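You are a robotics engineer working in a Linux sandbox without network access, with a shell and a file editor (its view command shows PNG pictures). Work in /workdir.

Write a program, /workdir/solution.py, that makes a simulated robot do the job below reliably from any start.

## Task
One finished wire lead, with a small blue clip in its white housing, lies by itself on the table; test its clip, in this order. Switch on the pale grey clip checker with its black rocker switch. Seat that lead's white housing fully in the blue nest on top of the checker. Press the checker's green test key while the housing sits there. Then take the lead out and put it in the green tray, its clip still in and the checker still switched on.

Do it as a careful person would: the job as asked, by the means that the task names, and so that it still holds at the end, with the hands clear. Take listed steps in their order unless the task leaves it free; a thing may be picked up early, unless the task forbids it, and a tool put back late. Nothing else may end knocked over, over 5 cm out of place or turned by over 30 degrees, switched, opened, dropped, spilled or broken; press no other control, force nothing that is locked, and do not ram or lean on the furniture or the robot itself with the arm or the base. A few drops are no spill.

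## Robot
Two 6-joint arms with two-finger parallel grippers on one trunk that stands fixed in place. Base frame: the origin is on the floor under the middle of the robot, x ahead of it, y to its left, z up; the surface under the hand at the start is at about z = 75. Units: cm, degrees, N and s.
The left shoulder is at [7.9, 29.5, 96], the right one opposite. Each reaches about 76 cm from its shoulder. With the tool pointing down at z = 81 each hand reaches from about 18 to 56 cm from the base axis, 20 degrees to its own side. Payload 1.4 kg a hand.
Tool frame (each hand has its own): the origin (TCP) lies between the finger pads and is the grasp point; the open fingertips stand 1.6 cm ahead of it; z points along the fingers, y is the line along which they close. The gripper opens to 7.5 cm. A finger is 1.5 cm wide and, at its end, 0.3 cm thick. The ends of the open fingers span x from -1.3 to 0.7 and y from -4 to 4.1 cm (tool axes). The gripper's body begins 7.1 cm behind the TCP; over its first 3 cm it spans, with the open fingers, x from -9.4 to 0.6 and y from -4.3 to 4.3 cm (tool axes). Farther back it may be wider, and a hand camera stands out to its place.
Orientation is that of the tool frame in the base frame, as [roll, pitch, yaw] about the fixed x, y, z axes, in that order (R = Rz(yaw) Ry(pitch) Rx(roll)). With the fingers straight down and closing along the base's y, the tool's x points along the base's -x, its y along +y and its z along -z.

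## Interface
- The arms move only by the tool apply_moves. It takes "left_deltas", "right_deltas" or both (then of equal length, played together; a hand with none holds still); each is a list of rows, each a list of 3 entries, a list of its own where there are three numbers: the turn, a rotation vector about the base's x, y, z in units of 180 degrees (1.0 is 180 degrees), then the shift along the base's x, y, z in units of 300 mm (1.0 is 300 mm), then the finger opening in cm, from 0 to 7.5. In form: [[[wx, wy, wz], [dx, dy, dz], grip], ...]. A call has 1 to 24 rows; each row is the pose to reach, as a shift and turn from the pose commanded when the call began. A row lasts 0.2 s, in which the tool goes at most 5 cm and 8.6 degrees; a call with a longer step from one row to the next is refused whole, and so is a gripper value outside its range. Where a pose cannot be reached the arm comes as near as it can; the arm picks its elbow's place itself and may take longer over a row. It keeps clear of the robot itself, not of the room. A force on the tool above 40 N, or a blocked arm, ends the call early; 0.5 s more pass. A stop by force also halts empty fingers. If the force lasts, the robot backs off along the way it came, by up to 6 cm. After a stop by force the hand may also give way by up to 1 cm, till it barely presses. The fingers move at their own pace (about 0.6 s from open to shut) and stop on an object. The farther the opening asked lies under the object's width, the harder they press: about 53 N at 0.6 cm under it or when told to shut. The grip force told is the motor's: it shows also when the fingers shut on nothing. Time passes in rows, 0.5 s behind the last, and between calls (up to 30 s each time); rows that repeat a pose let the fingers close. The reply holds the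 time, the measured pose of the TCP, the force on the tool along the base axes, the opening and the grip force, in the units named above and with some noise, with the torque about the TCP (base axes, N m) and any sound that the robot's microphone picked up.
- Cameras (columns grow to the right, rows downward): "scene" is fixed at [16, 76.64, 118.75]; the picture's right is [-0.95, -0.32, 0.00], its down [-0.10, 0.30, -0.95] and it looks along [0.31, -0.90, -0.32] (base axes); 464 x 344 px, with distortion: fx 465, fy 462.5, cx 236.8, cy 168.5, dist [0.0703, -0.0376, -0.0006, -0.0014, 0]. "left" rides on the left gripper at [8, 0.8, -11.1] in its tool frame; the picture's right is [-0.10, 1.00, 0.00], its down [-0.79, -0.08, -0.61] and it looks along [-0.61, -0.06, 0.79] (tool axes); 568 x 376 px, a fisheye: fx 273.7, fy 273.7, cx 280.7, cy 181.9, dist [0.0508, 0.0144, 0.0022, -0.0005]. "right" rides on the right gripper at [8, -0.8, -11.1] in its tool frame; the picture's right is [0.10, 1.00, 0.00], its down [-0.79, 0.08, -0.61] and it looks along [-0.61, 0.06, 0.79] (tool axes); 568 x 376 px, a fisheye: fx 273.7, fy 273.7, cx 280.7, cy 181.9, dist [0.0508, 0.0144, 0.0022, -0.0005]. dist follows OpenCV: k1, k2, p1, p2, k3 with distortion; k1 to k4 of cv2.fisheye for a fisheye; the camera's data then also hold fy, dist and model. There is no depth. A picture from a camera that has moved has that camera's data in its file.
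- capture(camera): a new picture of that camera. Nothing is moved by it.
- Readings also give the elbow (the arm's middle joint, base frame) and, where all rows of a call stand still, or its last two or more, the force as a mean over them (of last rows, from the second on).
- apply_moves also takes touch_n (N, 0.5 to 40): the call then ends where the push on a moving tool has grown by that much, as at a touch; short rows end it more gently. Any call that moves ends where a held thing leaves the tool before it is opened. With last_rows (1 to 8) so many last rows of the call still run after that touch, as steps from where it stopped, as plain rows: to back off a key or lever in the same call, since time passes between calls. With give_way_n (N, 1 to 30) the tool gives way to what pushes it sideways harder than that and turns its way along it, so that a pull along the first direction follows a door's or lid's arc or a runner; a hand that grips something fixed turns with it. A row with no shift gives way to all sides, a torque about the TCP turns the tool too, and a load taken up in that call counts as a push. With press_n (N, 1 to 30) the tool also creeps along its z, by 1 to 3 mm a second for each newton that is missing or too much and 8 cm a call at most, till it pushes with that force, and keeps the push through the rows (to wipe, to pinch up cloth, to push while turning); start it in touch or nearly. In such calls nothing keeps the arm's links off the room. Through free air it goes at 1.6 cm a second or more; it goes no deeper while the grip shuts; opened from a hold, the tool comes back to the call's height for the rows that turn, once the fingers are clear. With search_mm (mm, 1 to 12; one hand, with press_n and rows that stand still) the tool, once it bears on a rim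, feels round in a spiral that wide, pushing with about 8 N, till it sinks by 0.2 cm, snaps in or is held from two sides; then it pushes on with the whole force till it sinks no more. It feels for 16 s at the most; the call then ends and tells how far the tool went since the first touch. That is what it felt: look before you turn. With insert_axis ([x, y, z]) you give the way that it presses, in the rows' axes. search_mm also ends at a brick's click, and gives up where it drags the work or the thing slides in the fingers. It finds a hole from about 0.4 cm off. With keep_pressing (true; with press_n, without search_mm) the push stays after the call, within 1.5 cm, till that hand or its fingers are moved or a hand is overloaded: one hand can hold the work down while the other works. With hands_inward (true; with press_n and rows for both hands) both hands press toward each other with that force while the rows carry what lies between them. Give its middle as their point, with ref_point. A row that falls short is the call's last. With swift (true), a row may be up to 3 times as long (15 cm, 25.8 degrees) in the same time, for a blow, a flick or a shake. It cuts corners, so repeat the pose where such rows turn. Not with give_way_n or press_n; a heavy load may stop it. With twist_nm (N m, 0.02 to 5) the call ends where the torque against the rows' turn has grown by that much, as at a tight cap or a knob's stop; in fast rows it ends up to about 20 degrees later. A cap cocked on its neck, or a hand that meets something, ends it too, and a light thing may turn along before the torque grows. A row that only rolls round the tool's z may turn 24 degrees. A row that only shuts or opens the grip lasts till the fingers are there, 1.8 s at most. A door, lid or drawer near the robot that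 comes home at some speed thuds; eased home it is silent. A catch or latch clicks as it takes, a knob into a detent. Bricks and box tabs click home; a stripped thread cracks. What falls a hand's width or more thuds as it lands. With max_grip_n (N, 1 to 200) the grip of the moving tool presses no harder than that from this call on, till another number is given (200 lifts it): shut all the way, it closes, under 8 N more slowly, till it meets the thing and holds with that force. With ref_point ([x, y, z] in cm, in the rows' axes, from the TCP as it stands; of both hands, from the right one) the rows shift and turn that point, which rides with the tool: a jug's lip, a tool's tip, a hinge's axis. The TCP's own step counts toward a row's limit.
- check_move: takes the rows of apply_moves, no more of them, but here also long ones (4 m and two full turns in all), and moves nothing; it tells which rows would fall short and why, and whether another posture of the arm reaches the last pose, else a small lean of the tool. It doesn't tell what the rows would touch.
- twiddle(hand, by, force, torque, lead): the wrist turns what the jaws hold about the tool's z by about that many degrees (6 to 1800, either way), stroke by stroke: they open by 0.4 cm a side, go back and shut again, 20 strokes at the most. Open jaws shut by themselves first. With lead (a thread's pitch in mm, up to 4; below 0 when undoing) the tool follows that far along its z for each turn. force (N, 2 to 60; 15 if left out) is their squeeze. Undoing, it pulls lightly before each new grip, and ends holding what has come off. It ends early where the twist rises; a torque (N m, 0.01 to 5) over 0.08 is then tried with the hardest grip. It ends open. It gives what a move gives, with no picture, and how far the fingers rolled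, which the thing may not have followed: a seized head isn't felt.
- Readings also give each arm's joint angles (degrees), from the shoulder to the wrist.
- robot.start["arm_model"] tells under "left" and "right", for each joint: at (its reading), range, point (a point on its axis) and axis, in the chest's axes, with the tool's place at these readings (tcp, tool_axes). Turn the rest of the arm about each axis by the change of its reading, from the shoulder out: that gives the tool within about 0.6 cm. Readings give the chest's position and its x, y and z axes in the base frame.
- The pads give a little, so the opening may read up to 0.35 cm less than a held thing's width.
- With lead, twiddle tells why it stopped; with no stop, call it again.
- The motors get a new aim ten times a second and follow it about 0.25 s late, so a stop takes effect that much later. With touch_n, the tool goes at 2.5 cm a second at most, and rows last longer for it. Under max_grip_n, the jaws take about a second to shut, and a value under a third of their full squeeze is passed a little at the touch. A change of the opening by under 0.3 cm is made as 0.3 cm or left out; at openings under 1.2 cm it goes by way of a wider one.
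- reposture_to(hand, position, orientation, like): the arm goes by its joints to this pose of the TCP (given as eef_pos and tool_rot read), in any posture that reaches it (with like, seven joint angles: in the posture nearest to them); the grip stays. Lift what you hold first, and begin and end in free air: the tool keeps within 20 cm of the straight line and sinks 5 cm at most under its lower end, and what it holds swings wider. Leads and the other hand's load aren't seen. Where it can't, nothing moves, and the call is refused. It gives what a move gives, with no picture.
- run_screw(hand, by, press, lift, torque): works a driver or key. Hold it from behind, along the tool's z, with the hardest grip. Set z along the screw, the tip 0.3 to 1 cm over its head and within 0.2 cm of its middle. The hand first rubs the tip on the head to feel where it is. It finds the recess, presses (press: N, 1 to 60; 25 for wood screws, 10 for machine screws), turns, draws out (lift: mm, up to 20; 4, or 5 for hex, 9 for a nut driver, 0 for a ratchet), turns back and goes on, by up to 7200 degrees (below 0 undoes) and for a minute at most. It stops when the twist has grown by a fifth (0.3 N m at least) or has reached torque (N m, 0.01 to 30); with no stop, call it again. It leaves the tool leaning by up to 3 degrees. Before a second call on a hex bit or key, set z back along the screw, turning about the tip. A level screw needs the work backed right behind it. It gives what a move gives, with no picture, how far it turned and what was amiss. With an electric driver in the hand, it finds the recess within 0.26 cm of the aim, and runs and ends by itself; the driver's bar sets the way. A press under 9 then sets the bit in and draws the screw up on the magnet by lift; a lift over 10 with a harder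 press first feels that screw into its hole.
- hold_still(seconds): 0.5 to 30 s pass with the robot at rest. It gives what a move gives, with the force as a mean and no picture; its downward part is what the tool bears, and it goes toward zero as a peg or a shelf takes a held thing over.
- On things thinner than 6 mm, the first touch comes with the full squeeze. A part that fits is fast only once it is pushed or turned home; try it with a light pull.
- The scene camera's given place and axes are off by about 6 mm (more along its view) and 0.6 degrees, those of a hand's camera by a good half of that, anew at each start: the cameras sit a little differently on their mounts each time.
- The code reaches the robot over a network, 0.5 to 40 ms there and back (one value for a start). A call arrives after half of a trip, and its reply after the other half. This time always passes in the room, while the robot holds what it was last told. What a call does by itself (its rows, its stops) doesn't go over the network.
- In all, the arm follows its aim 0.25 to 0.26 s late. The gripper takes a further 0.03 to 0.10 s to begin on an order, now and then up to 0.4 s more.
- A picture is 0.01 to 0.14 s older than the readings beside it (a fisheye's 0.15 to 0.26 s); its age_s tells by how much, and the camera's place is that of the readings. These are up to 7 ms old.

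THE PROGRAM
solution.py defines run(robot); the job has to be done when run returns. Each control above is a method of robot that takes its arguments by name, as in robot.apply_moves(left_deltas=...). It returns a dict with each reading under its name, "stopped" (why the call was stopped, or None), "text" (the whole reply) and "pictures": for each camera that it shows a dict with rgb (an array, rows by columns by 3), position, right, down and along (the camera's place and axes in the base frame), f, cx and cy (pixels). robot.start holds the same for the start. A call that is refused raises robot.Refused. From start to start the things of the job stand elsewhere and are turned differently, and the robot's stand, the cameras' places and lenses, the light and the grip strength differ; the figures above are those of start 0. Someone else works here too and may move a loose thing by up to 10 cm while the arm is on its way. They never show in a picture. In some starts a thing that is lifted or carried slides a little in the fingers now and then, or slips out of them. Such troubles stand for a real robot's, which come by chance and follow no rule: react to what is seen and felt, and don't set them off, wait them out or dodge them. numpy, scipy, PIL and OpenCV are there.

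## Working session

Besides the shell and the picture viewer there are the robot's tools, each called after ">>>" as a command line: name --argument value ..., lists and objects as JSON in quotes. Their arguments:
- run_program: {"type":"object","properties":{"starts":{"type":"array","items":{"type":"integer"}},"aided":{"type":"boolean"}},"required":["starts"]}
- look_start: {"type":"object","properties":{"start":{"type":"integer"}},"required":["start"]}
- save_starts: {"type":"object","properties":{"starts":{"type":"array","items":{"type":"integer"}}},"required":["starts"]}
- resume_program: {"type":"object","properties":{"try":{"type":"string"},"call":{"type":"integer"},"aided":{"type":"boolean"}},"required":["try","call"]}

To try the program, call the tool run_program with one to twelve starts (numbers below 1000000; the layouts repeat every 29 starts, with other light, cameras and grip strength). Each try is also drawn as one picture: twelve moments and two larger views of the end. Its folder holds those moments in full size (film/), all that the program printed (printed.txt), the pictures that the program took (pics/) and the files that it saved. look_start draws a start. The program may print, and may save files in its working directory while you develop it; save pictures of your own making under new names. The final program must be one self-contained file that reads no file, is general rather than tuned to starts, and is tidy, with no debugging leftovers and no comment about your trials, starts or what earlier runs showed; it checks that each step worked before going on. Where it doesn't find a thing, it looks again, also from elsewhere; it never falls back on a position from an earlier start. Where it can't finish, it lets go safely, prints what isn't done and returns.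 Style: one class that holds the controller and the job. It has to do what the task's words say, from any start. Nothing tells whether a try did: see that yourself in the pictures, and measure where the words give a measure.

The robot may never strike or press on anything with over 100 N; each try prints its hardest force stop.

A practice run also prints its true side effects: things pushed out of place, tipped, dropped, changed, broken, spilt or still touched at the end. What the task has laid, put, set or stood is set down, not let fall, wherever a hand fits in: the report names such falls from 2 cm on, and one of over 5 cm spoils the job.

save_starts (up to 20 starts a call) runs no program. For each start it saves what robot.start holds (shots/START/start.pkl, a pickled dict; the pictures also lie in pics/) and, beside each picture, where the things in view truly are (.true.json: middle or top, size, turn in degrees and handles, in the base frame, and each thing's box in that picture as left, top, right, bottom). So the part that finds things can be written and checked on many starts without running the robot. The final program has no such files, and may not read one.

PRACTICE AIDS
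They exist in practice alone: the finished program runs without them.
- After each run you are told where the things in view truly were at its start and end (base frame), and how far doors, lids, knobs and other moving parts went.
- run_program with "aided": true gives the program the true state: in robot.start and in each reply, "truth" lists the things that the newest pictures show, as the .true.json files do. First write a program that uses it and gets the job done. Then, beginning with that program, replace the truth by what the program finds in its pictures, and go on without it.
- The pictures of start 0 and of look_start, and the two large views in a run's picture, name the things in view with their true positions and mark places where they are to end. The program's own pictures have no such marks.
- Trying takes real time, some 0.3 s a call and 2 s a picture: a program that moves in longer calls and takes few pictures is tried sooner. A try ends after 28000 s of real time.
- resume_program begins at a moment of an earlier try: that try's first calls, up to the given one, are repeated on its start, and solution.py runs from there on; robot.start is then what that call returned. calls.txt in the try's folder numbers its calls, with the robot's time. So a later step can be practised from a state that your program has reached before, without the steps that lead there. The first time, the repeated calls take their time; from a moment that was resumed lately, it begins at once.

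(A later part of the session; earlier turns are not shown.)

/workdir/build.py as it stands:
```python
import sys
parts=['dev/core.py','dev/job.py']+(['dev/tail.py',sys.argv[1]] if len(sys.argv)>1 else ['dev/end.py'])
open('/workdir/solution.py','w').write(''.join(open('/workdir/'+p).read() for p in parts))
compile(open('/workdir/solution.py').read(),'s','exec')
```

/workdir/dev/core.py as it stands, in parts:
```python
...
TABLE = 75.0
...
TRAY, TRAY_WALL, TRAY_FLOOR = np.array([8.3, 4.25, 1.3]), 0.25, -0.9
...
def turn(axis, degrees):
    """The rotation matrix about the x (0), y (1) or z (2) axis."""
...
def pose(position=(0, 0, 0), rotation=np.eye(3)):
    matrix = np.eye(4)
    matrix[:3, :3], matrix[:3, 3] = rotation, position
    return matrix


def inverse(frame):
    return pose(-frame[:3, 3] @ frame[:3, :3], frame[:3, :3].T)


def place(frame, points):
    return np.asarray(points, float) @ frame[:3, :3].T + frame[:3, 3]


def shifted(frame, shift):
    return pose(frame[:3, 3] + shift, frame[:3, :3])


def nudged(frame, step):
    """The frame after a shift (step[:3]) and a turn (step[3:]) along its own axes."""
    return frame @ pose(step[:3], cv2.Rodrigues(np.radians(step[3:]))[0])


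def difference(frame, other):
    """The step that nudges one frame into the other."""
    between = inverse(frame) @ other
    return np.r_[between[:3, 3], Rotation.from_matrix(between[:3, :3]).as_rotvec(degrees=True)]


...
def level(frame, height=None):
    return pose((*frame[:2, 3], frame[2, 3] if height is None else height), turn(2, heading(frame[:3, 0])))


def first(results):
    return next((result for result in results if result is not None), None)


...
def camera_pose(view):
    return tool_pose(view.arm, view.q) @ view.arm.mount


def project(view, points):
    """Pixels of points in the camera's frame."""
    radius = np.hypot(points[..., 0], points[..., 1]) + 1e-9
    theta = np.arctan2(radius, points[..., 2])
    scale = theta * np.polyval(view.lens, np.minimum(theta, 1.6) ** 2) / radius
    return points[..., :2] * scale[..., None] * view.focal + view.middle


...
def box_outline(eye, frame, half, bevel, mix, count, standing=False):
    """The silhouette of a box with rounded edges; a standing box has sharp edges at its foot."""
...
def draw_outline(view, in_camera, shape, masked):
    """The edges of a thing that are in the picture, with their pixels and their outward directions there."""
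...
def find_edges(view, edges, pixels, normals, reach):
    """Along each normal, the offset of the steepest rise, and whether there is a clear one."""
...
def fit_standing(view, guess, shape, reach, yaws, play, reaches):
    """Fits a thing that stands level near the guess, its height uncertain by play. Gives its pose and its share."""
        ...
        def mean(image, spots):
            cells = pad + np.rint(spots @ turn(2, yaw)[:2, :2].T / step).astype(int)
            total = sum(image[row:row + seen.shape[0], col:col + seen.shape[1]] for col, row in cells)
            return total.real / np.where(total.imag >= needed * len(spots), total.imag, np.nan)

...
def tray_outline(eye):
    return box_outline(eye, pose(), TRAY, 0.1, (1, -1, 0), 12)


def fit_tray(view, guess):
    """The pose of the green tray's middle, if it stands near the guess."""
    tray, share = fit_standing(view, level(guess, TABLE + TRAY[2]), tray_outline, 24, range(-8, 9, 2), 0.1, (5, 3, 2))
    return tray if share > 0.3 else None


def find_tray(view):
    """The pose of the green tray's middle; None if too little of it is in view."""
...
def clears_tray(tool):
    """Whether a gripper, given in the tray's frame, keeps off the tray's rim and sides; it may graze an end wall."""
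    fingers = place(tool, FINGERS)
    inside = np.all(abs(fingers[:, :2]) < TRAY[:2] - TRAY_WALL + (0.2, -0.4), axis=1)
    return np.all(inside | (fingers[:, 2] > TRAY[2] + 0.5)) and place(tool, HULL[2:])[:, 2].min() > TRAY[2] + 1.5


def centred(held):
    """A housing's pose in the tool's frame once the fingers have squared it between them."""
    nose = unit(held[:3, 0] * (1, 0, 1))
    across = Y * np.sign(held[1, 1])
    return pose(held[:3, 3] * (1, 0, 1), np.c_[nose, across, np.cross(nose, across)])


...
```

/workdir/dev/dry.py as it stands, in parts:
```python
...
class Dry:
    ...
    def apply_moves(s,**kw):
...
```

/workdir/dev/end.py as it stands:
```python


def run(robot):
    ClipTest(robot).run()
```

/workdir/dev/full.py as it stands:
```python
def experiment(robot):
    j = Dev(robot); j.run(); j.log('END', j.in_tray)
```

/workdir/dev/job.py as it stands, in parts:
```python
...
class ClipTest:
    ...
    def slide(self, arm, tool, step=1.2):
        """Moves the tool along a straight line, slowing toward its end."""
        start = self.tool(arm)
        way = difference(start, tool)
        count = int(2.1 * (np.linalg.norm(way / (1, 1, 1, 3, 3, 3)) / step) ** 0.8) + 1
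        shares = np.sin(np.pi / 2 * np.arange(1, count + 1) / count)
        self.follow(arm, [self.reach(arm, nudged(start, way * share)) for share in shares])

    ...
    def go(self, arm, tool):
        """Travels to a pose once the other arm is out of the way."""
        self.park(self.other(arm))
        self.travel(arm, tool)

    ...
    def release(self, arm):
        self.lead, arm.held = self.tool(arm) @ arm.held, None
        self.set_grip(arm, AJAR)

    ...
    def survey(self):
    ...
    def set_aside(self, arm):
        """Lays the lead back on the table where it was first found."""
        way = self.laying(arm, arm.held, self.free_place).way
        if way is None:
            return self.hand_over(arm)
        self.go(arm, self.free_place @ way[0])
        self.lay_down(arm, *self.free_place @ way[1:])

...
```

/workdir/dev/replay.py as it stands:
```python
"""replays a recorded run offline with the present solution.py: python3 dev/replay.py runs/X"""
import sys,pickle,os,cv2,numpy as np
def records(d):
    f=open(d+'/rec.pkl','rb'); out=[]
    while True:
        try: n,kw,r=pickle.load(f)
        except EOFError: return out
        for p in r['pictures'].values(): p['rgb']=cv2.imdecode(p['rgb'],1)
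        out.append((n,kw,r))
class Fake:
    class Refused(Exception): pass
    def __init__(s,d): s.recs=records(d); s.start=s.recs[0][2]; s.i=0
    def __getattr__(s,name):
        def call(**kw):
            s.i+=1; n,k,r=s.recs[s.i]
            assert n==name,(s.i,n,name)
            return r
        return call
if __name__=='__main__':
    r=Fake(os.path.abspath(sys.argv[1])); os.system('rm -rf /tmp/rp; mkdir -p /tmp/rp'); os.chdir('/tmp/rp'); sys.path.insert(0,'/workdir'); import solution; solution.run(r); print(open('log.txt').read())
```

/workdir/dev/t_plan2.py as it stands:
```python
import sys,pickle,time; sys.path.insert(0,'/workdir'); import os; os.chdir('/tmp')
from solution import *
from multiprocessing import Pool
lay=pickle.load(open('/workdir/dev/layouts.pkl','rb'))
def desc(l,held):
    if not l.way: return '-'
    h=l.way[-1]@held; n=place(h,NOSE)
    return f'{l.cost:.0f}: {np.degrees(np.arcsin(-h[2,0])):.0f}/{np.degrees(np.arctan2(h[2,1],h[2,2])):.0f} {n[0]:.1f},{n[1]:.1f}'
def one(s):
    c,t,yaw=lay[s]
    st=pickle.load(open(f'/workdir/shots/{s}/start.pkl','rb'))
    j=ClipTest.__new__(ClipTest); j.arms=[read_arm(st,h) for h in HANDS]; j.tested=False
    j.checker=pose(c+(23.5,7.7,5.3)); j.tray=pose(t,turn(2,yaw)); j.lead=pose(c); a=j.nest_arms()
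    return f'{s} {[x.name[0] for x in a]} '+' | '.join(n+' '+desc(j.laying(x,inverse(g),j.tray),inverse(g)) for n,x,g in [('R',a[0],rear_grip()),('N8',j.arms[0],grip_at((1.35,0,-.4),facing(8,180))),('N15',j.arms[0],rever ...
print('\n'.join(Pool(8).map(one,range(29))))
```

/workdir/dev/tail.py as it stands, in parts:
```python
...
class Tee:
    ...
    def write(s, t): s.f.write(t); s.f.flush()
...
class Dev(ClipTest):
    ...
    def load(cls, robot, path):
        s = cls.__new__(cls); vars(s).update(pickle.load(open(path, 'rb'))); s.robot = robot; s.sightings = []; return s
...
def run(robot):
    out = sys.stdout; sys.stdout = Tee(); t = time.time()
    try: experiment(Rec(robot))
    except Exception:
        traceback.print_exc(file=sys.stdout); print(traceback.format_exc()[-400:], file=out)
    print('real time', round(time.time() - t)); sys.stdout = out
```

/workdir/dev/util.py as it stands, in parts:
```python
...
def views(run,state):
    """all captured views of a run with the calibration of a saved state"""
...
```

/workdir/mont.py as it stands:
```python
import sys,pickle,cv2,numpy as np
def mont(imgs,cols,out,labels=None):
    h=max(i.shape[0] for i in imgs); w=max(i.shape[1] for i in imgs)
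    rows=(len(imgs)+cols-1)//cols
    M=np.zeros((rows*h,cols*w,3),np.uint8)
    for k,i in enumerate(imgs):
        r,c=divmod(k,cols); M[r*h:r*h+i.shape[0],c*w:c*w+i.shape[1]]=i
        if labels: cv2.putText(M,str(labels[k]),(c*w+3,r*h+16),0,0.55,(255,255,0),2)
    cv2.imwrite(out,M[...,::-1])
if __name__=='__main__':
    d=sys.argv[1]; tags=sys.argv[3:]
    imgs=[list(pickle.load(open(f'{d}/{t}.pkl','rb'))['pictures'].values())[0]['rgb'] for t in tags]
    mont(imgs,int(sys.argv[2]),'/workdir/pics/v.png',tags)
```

View /workdir/pics/v.png

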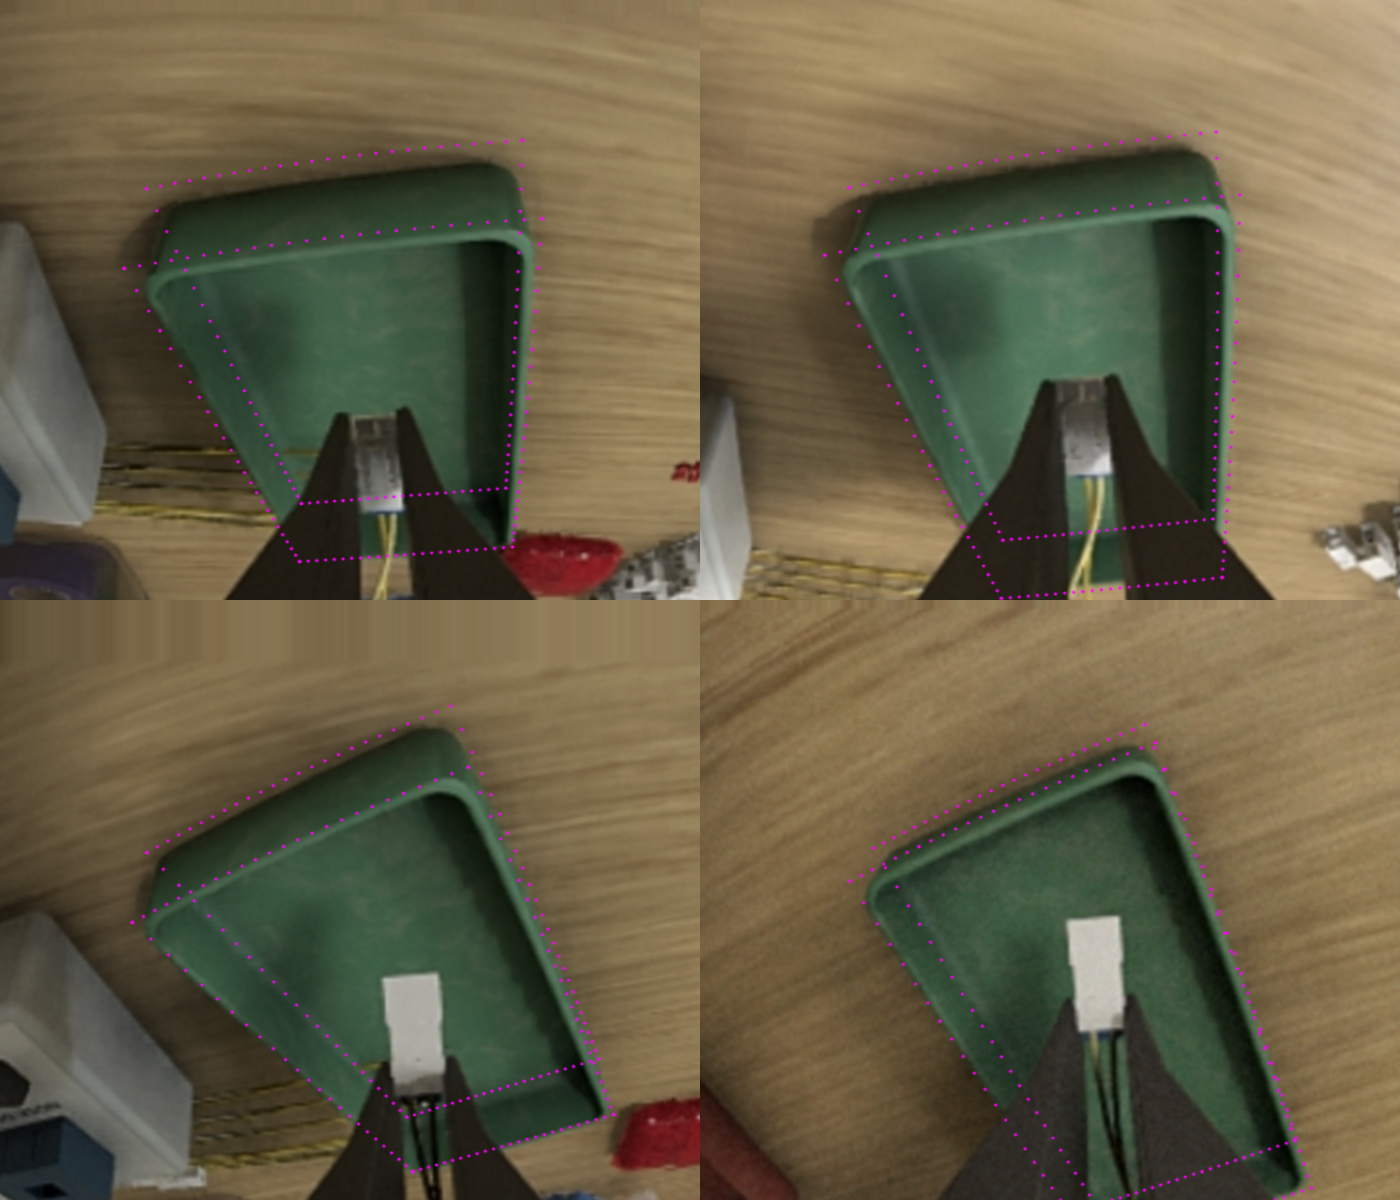

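```bash
cd /workdir && cat > dev/t_tray3.py <<'E'
import sys; sys.path.insert(0,'/workdir/dev')
from util import *
S=pickle.load(open('/tmp/tray.pkl','rb'))
def mk(p):
    def shape(eye):
        e=box_outline(eye,pose(),TRAY,0.0,(1,-1,0),12); e=e[abs(e[:,2])>1.29]
        return e
    return shape
def warp(pts,p):
    q=pts.copy(); top=pts[:,2]>0
    q[:,0]*=np.where(top,p[0],p[2])/8.3; q[:,1]*=np.where(top,p[1],p[3])/4.25; return q
views_=[(v,t) for far,near,last,t in S for v in (far,near,last)]
p=np.array([8.15,4.1,8.0,3.95]); frames=[fit_tray(v,t) for v,t in views_]
for reach in (5,3,2,2):
    obs=[]
    for (v,t),f in zip(views_,frames):
        def shape(eye):
            e=mk(p)(eye); e[:,:3]=warp(e[:,:3],p); return e
        c=inverse(camera_pose(v)); e,px,n=draw_outline(v,c@f,shape,True); off,cl=find_edges(v,e,px,n,reach)
        raw=e[:,:3].copy(); top=raw[:,2]>0; raw[:,0]*=8.3/np.where(top,p[0],p[2]); raw[:,1]*=4.25/np.where(top,p[1],p[3])
        obs.append((v,c,f,raw[cl],(px+off[:,None]*n)[cl],n[cl]))
    def res(x):
        return np.concatenate([np.r_[((project(v,place(c@nudged(f,s),warp(raw,x[:4])))-tg)*n).sum(1),difference(t,nudged(f,s))/(.5,.5,.4,1,1,3)] for (v,c,f,raw,tg,n),s,(_,t) in zip(obs,x[4:].reshape(-1,6),views_)])
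    frames=[f if f[:3,0]@t[:3,0]>0 else f@pose(rotation=turn(2,180)) for f,(_,t) in zip(frames,views_)]
    if any(o[2] is not f for o,f in zip(obs,frames)): continue
    from scipy.sparse import lil_matrix
    L=[len(o[3])+6 for o in obs]; J=lil_matrix((sum(L),4+6*len(obs))); J[:,:4]=1; k=0
    for i,l in enumerate(L): J[k:k+l,4+6*i:10+6*i]=1; k+=l
    r=least_squares(res,np.r_[p,np.zeros(6*len(obs))],jac_sparsity=J,loss='cauchy',f_scale=.5,max_nfev=12,diff_step=None,x_scale=1)
    p=r.x[:4]; frames=[nudged(f,s) for f,s in zip(frames,r.x[4:].reshape(-1,6))]
    print(reach,p,np.median(abs(r.fun)),np.mean([difference(t,f) for f,(_,t) in zip(frames,views_)],0))
E
time python3 dev/t_tray3.py
```

```text
Traceback (most recent call last):
  File "/workdir/dev/t_tray3.py", line 19, in <module>
    c=inverse(camera_pose(v)); e,px,n=draw_outline(v,c@f,shape,True); off,cl=find_edges(v,e,px,n,reach)
                                                     ~^~
ValueError: matmul: Input operand 1 does not have enough dimensions (has 0, gufunc core with signature (n?,k),(k,m?)->(n?,m?) requires 1)

real	0m3.343s
user	0m3.237s
sys	0m0.284s
```

```bash
cd /workdir && sed -i 's/^for reach in (5,3,2,2):/print([i for i,f in enumerate(frames) if f is None]); views_=[v for v,f in zip(views_,frames) if f is not None]; frames=[f for f in frames if f is not None]\nfor reach in (5,3,2,2):/' dev/t_tray3.py && time python3 dev/t_tray3.py
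```

```text
[43]
5 [8.25 4.25 8.26 4.2 ] 0.3212879371908034 [-0.16  0.2  -0.24  0.   -0.    0.22]
3 [8.23 4.25 8.26 4.2 ] 0.30818619373714456 [-0.15  0.2  -0.25  0.   -0.    0.21]
2 [8.24 4.25 8.25 4.2 ] 0.274657624136142 [-0.14  0.2  -0.25  0.   -0.    0.21]
2 [8.23 4.25 8.26 4.2 ] 0.26843202348189266 [-0.14  0.2  -0.25  0.   -0.    0.21]
real	0m7.906s
user	0m7.831s
sys	0m0.245s
```

```bash
cd /workdir && python3 - <<'E'
s=open('dev/t_tray3.py').read()
s=s.replace('/4.25; return q','/4.25; q[:,2]=np.where(top,p[4],-1.3); return q').replace('8.0,3.95]','8.0,3.95,1.25]').replace('x[:4]','x[:5]').replace('x[4:]','x[5:]').replace('4+6*len(obs))); J[:,:4]','5+6*len(obs))); J[:,:5]').replace('4+6*i:10+6*i','5+6*i:11+6*i').replace('max_nfev=12','max_nfev=25')
s+='''
D=np.array([difference(t,f) for f,(_,t) in zip(frames,views_)]); print(D[1::3,:3].T)
'''
open('dev/t_tray3.py','w').write(s)
E
time python3 dev/t_tray3.py
```

```text
[43]
5 [8.3  4.29 8.27 4.2  1.13] 0.28733880905222 [-0.17  0.2  -0.24  0.   -0.    0.21]
3 [8.33 4.3  8.28 4.2  1.09] 0.2813571584437331 [-0.17  0.2  -0.23  0.   -0.    0.21]
2 [8.34 4.31 8.28 4.21 1.06] 0.25660206426014437 [-0.17  0.2  -0.23  0.   -0.    0.21]
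2 [8.36 4.31 8.28 4.22 1.04] 0.2525675324089485 [-0.17  0.2  -0.22  0.   -0.01  0.21]
[[ 0.02 -0.07 -0.02 -0.37  0.05 -0.13 -0.44 -0.16  0.07 -0.12 -0.05  0.01 -1.13  0.03 -0.7 ]
 [ 0.02  0.08  0.05  0.08 -0.06  0.06  0.11 -0.12  0.03  0.05  0.02  0.05  0.03 -0.13  0.84]
 [-0.13 -0.18 -0.12 -0.17 -0.26 -0.14  0.1   0.15 -0.13 -0.14 -0.22  0.06 -0.17  0.26 -0.73]]
real	0m17.804s
user	0m17.631s
sys	0m0.299s
```

```bash
cd /workdir && cat > dev/t_tray4.py <<'E'
import sys; sys.path.insert(0,'/workdir/dev')
from util import *
from multiprocessing import Pool
S=pickle.load(open('/tmp/tray.pkl','rb'))
def one(p):
    half=TRAY-(p[0],p[0],0)
    def shape(eye):
        e=box_outline(eye,pose(),half,p[1],(1,-1,0),12)
        return e[abs(e[:,5])>0.05] if p[2] else e
    out=[]
    for far,near,last,t in S:
        r=[]
        for v in (near,far):
            f,share=fit_standing(v,level(t,TABLE+1.3),shape,8,(0,),0.1,(5,3,2)); r+=[*difference(t,f)[:3],share]
        out.append(r)
    A=np.array(out); return f'{p} mean {A.mean(0)} std {A.std(0)[[0,1,2,4,5,6]]} x {A[[3,6,12,14],0]}'
print('\n'.join(Pool(2).map(one,list(product((0,0.08,0.15),(0.1,0.25,0.4),(0,1))))))
E
time python3 dev/t_tray4.py
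```

```text
(0, 0.1, 0) mean [-0.25  0.01 -0.09  0.78 -0.29  0.1  -0.3   0.69] std [0.36 0.07 0.12 0.22 0.3  0.31] x [-0.55 -0.51 -1.17 -0.89]
(0, 0.1, 1) mean [-0.1   0.03 -0.06  0.93 -0.24  0.07 -0.24  0.83] std [0.16 0.07 0.13 0.22 0.28 0.3 ] x [-0.34 -0.23 -0.2  -0.16]
(0, 0.25, 0) mean [-0.2   0.01 -0.    0.8  -0.23  0.08 -0.24  0.71] std [0.33 0.07 0.13 0.19 0.26 0.26] x [-0.49 -0.4  -1.05 -0.81]
(0, 0.25, 1) mean [-0.07  0.04 -0.    0.94 -0.18  0.05 -0.17  0.85] std [0.34 0.08 0.14 0.19 0.23 0.29] x [-0.31 -0.1  -0.99 -0.34]
(0, 0.4, 0) mean [-0.15 -0.01  0.02  0.82 -0.18  0.06 -0.21  0.77] std [0.29 0.08 0.16 0.15 0.23 0.25] x [-0.43 -0.3  -0.92 -0.6 ]
(0, 0.4, 1) mean [ 0.07  0.04  0.04  0.91 -0.11  0.03 -0.11  0.88] std [0.58 0.11 0.19 0.18 0.2  0.27] x [-0.29  0.02 -0.84 -0.2 ]
(0.08, 0.1, 0) mean [-0.12 -0.03  0.02  0.79 -0.19  0.09 -0.21  0.73] std [0.29 0.09 0.15 0.19 0.25 0.28] x [-0.37 -0.29 -0.88 -0.65]
(0.08, 0.1, 1) mean [-0.34  0.03  0.03  0.86 -0.14  0.04 -0.12  0.82] std [0.99 0.09 0.2  0.19 0.2  0.3 ] x [-0.26 -0.04 -0.85 -0.63]
(0.08, 0.25, 0) mean [-0.07 -0.06 -0.04  0.76 -0.14  0.08 -0.16  0.76] std [0.28 0.1  0.2  0.18 0.22 0.27] x [-0.3  -0.19 -0.79 -0.56]
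(0.08, 0.25, 1) mean [ 0.04  0.02  0.    0.83 -0.07  0.01 -0.09  0.84] std [0.3  0.13 0.22 0.18 0.16 0.27] x [-0.24  0.09 -0.77 -0.13]
(0.08, 0.4, 0) mean [-0.01 -0.08 -0.06  0.8  -0.08  0.05 -0.1   0.75] std [0.24 0.12 0.22 0.18 0.2  0.27] x [-0.26 -0.1  -0.65 -0.4 ]
(0.08, 0.4, 1) mean [ 0.01 -0.02 -0.01  0.85 -0.02  0.01 -0.02  0.81] std [0.25 0.17 0.26 0.17 0.14 0.25] x [-0.2   0.21 -0.59  0.01]
(0.15, 0.1, 0) mean [ 0.   -0.08 -0.04  0.78 -0.09  0.08 -0.14  0.73] std [0.26 0.15 0.22 0.18 0.22 0.27] x [-0.25 -0.1  -0.64 -0.47]
(0.15, 0.1, 1) mean [-0.   -0.   -0.02  0.86 -0.06  0.01 -0.08  0.79] std [0.28 0.16 0.24 0.18 0.14 0.25] x [-0.2   0.12 -0.65 -0.09]
(0.15, 0.25, 0) mean [ 0.05 -0.09 -0.    0.79 -0.03  0.06 -0.08  0.73] std [0.23 0.16 0.24 0.18 0.2  0.26] x [-0.19  0.   -0.56 -0.36]
(0.15, 0.25, 1) mean [-0.01 -0.01  0.01  0.82 -0.01 -0.01 -0.04  0.78] std [0.42 0.2  0.27 0.18 0.12 0.22] x [-0.15  0.24 -0.56  0.04]
(0.15, 0.4, 0) mean [ 0.1  -0.14 -0.03  0.78  0.03  0.   -0.03  0.74] std [0.2  0.14 0.25 0.17 0.14 0.24] x [-0.13  0.09 -0.44 -0.22]
(0.15, 0.4, 1) mean [ 0.02 -0.01 -0.06  0.84  0.03 -0.04 -0.02  0.73] std [0.4  0.24 0.26 0.18 0.13 0.21] x [-0.13  0.1   0.07 -0.21]
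real	0m5.275s
user	0m9.196s
sys	0m0.441s
```

```bash
cd /workdir && cat > dev/t_tray5.py <<'E'
import sys; sys.path.insert(0,'/workdir/dev')
from util import *
import core
from multiprocessing import Pool
S=pickle.load(open('/tmp/tray.pkl','rb'))
def one(p):
    def shape(eye):
        e=box_outline(eye,pose(),TRAY-(p[2],p[2],0),p[0],(1,-1,0),12); e=e[abs(e[:,2])>1.3-p[0]]
        if p[1]:
            c=box_outline(eye,pose(),TRAY+(-p[2],-p[2],p[1]-.2),p[1],(1,-1,0),6); e=np.vstack([e,c[abs(c[:,2])<1.1]])
        return e
    core.tray_outline=shape
    out=[]
    for far,near,last,t in S:
        f=find_tray(far); n=fit_tray(near,f); out.append([*place(inverse(t),n[:3,3]),*place(inverse(t),f[:3,3])])
    A=np.array(out); return f'{p} mean {A.mean(0)} std {A.std(0)} x {A[[3,6,12,14],0]}'
print('\n'.join(Pool(2).map(one,list(product((0.1,0.25),(0,0.7,1.0),(0,0.06))))))
E
time python3 dev/t_tray5.py
```

```text
(0.1, 0, 0) mean [-0.12  0.02 -0.06 -0.24  0.08 -0.23] std [0.21 0.07 0.14 0.22 0.29 0.31] x [-0.35 -0.23 -0.67 -0.47]
(0.1, 0, 0.06) mean [-0.04 -0.02  0.08 -0.15  0.08 -0.12] std [0.18 0.08 0.18 0.2  0.24 0.32] x [-0.25 -0.09 -0.49 -0.32]
(0.1, 0.7, 0) mean [-0.12  0.02 -0.05 -0.22  0.08 -0.2 ] std [0.22 0.07 0.15 0.21 0.27 0.29] x [-0.34 -0.21 -0.69 -0.47]
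(0.1, 0.7, 0.06) mean [-0.03 -0.02  0.09 -0.13  0.07 -0.1 ] std [0.18 0.08 0.19 0.19 0.23 0.3 ] x [-0.24 -0.06 -0.51 -0.31]
(0.1, 1.0, 0) mean [-0.12  0.01 -0.05 -0.21  0.07 -0.19] std [0.2  0.07 0.14 0.2  0.27 0.29] x [-0.34 -0.23 -0.63 -0.43]
(0.1, 1.0, 0.06) mean [-0.03 -0.02  0.08 -0.11  0.07 -0.11] std [0.17 0.08 0.19 0.2  0.23 0.32] x [-0.25 -0.09 -0.46 -0.29]
(0.25, 0, 0) mean [-0.08  0.01  0.03 -0.17  0.06 -0.15] std [0.17 0.06 0.15 0.2  0.24 0.3 ] x [-0.31 -0.1  -0.51 -0.33]
(0.25, 0, 0.06) mean [-0.01 -0.01  0.1  -0.09  0.05 -0.07] std [0.21 0.09 0.23 0.19 0.2  0.28] x [-0.26  0.04 -0.67 -0.18]
(0.25, 0.7, 0) mean [-0.08  0.01  0.03 -0.17  0.06 -0.15] std [0.18 0.07 0.16 0.2  0.24 0.29] x [-0.31 -0.13 -0.53 -0.36]
(0.25, 0.7, 0.06) mean [-0.   -0.02  0.14 -0.08  0.03 -0.06] std [0.2  0.09 0.25 0.18 0.18 0.28] x [-0.2   0.03 -0.61 -0.2 ]
(0.25, 1.0, 0) mean [-0.07  0.    0.04 -0.15  0.06 -0.12] std [0.17 0.07 0.18 0.19 0.23 0.28] x [-0.3  -0.09 -0.51 -0.31]
(0.25, 1.0, 0.06) mean [-0.01 -0.02  0.14 -0.06  0.04 -0.05] std [0.22 0.09 0.25 0.18 0.2  0.28] x [-0.2   0.05 -0.72 -0.15]
real	0m26.657s
user	0m48.908s
sys	0m1.255s
```

```bash
cd /workdir && python3 - <<'E'
p='dev/core.py'; s=open(p).read()
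def rep(a,b,n=1):
    global s
    assert s.count(a)==n,(a,s.count(a))
    s=s.replace(a,b)
rep('''    return box_outline(eye, pose(), TRAY, 0.1, (1, -1, 0), 12)
''','''    """The tray's silhouette without its upright corners, which are rounded off."""
    edges = box_outline(eye, pose(), TRAY, 0.25, (1, -1, 0), 12)
    return edges[abs(edges[:, 2]) > TRAY[2] - 0.25]
''')
rep('TRAY_WALL + (0.2, -0.4)','TRAY_WALL + (0.6, -0.4)')
open(p,'w').write(s)
E
python3 build.py dev/full.py && python3 dev/t_plan2.py | cut -d'|' -f1,3 | awk '{printf "%s%s",$0,(NR%2?"  ||  ":"\n")}'; echo; cat > dev/t_tray6.py <<'E'
import sys,re; sys.path.insert(0,'/workdir/dev')
from util import *
import core
sh=[]; f0=core.fit_standing
def f1(*a):
    r=f0(*a); sh.append(r[1]); return r
core.fit_standing=f1; out=[]
for d in sorted(glob.glob('/workdir/runs/01[89]_*')+glob.glob('/workdir/runs/02[03]_*')):
    log=open(d+'/log.txt').read(); st,V=views(d,sorted(glob.glob(d+'/state_*'))[-1])
    for c in re.findall(r'\[(\d+) [^\]]*\]   found [a-z ]*green tray',log):
        t=find_tray(V[int(c)]); out.append((sh[-1],np.inf if t is None else np.linalg.norm(t[:2,3]-st['tray'][:2,3])))
A=np.array(out); print(len(A),np.percentile(A,(0,5,50,95,100),axis=0).T)
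E
python3 dev/t_tray6.py
```

```text
0 ['l', 'r'] R 50: 50/174 -7.4,1.9 | N15 4: -0/-0 -7.6,0.9   ||  1 ['l', 'r'] R 35: 35/176 7.4,-1.9 | N15 4: -0/-0 7.6,-0.9 
2 ['l', 'r'] R 15: 11/-166 -7.4,1.9 | N15 4: -0/-0 -7.6,0.9   ||  3 ['r'] R - | N15 23: 3/-30 -7.6,0.9 
4 ['l', 'r'] R 5: 5/180 -7.4,1.9 | N15 4: -0/-0 -7.6,0.9   ||  5 ['l', 'r'] R 25: 19/163 7.4,-1.9 | N15 4: -0/-0 7.6,-0.9 
6 ['l', 'r'] R 5: 5/180 7.4,-1.9 | N15 4: -0/-0 7.6,-0.9   ||  7 ['l', 'r'] R 5: 5/180 7.4,-1.9 | N15 4: -0/-0 7.6,-0.9 
8 ['l', 'r'] R 15: 11/-166 7.4,1.9 | N15 4: -0/-0 7.6,-0.9   ||  9 ['l', 'r'] R 30: 30/177 7.4,-1.9 | N15 4: -0/-0 7.6,-0.9 
10 ['l', 'r'] R 15: 11/-166 -7.4,1.9 | N15 4: -0/-0 -7.6,0.9   ||  11 ['l', 'r'] R 5: 5/180 7.4,-1.9 | N15 4: -0/-0 -7.6,0.9 
12 ['l', 'r'] R 20: 20/178 -7.4,1.9 | N15 4: -0/-0 -7.6,0.9   ||  13 ['l', 'r'] R 20: 16/-166 7.4,1.9 | N15 4: -0/-0 7.6,-0.9 
14 ['l', 'r'] R 5: 5/180 -7.4,1.9 | N15 4: -0/-0 -7.6,0.9   ||  15 ['l', 'r'] R 35: 35/176 -7.4,1.9 | N15 4: -0/-0 -7.6,0.9 
16 ['l', 'r'] R 5: 5/180 7.4,-1.9 | N15 4: -0/-0 7.6,-0.9   ||  17 ['l', 'r'] R 5: 5/180 7.4,1.9 | N15 4: -0/-0 7.6,-0.9 
18 ['l'] R 30: 30/177 7.4,-1.9 | N15 4: -0/-0 7.6,-0.9   ||  19 ['l', 'r'] R 5: 5/180 -7.4,1.9 | N15 4: -0/-0 -7.6,-0.9 
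20 ['l', 'r'] R 5: 5/180 7.4,-1.9 | N15 4: -0/-0 7.6,-0.9   ||  21 ['l', 'r'] R 60: 60/171 7.4,-1.9 | N15 14: 10/1 7.6,-0.9 
22 ['l', 'r'] R 40: 40/176 -7.4,1.9 | N15 4: -0/-0 -7.6,0.9   ||  23 ['l', 'r'] R 10: 10/179 7.4,-1.9 | N15 4: -0/-0 7.6,-0.9 
24 ['l', 'r'] R 45: 28/-152 7.4,1.9 | N15 4: -0/-0 7.6,-0.9   ||  25 ['l', 'r'] R 5: 5/180 -7.4,-1.9 | N15 4: -0/-0 -7.6,0.9 
26 ['l'] R 20: 14/164 7.4,-1.9 | N15 4: -0/-0 7.6,-0.9   ||  27 ['l', 'r'] R 15: 11/-166 -7.4,-1.9 | N15 4: -0/-0 -7.6,0.9 
28 ['l', 'r'] R 35: 35/176 -7.4,1.9 | N15 4: -0/-0 -7.6,0.9   ||  
127 [[0.54 0.64 0.81 1.   1.  ]
 [0.08 0.18 0.58 1.24 1.66]]
```

```bash
cd /workdir && cat > dev/inj.py <<'E'
def layout(robot):
    lay = pickle.load(open('/workdir/dev/layouts.pkl', 'rb')); t = robot.truth['pass tray']['centre']
    return int(np.argmin([np.linalg.norm(np.subtract(t, l[1])) for l in lay]))
def holding(j): return first(a for a in j.arms if a.held is not None)
def slip(j):
    a = holding(j)
    for g in (3.0, 0.0): j.robot.apply_moves(**{a.name + '_deltas': [[[0, 0, 0], [0, 0, 0], g]] * 4})
def slid(j): a = holding(j); a.held = centred(nudged(a.held, np.array([0.35, 0, 0.1, 0, 6, 0])))
def flip(j): j.set_aside(holding(j))
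def side(j):
    a = holding(j); t = j.free_place @ pose((5, 0, TRAY_FLOOR + 1.6), turn(0, -62 * a.side)) @ inverse(a.held)
    j.go(a, shifted(t, 6 * Z)); j.slide(a, t); j.release(a); j.slide(a, shifted(t, 6 * Z))
def after(name, nth, what, only=lambda a: True):
    f = getattr(Dev, name); n = [0]
    def g(s, *a, **k):
        r = f(s, *a, **k)
        if only(a):
            n[0] += 1
            if n[0] == nth:
                print('INJ', name, getattr(what, '__name__', ''))
                if isinstance(what, tuple): return shifted(r, what)
                what(s)
        return r
    setattr(Dev, name, g)
def moved_checker(j): j.checker = shifted(j.checker, (-4, 6, 0))
PLAN = {
    1: [('pick_up', 1, slip)],
    2: [('sight_held', 1, slip)],
    4: [('hand_over', 1, slip)],
    5: [('search', 2, slip, lambda a: a[0] == 'green tray')],
    6: [('search', 1, (-4, 6, 0), lambda a: a[0] == 'lead'), ('hand_over', 1, moved_checker), ('search', 2, (-6, 5, 0), lambda a: a[0] == 'green tray')],
    7: [('pick_up', 1, slid), ('hand_over', 1, slid), ('take_out', 1, slid)],
    8: [('hand_over', 1, flip)],
    9: [('pick_up', 1, side)],
}
def experiment(robot):
    j = Dev(robot); j.survey()
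    for p in PLAN.get(layout(robot), []): after(*p)
    j.run(); j.log('END', j.in_tray)
E
python3 build.py dev/inj.py
```

```text
(no output)
```

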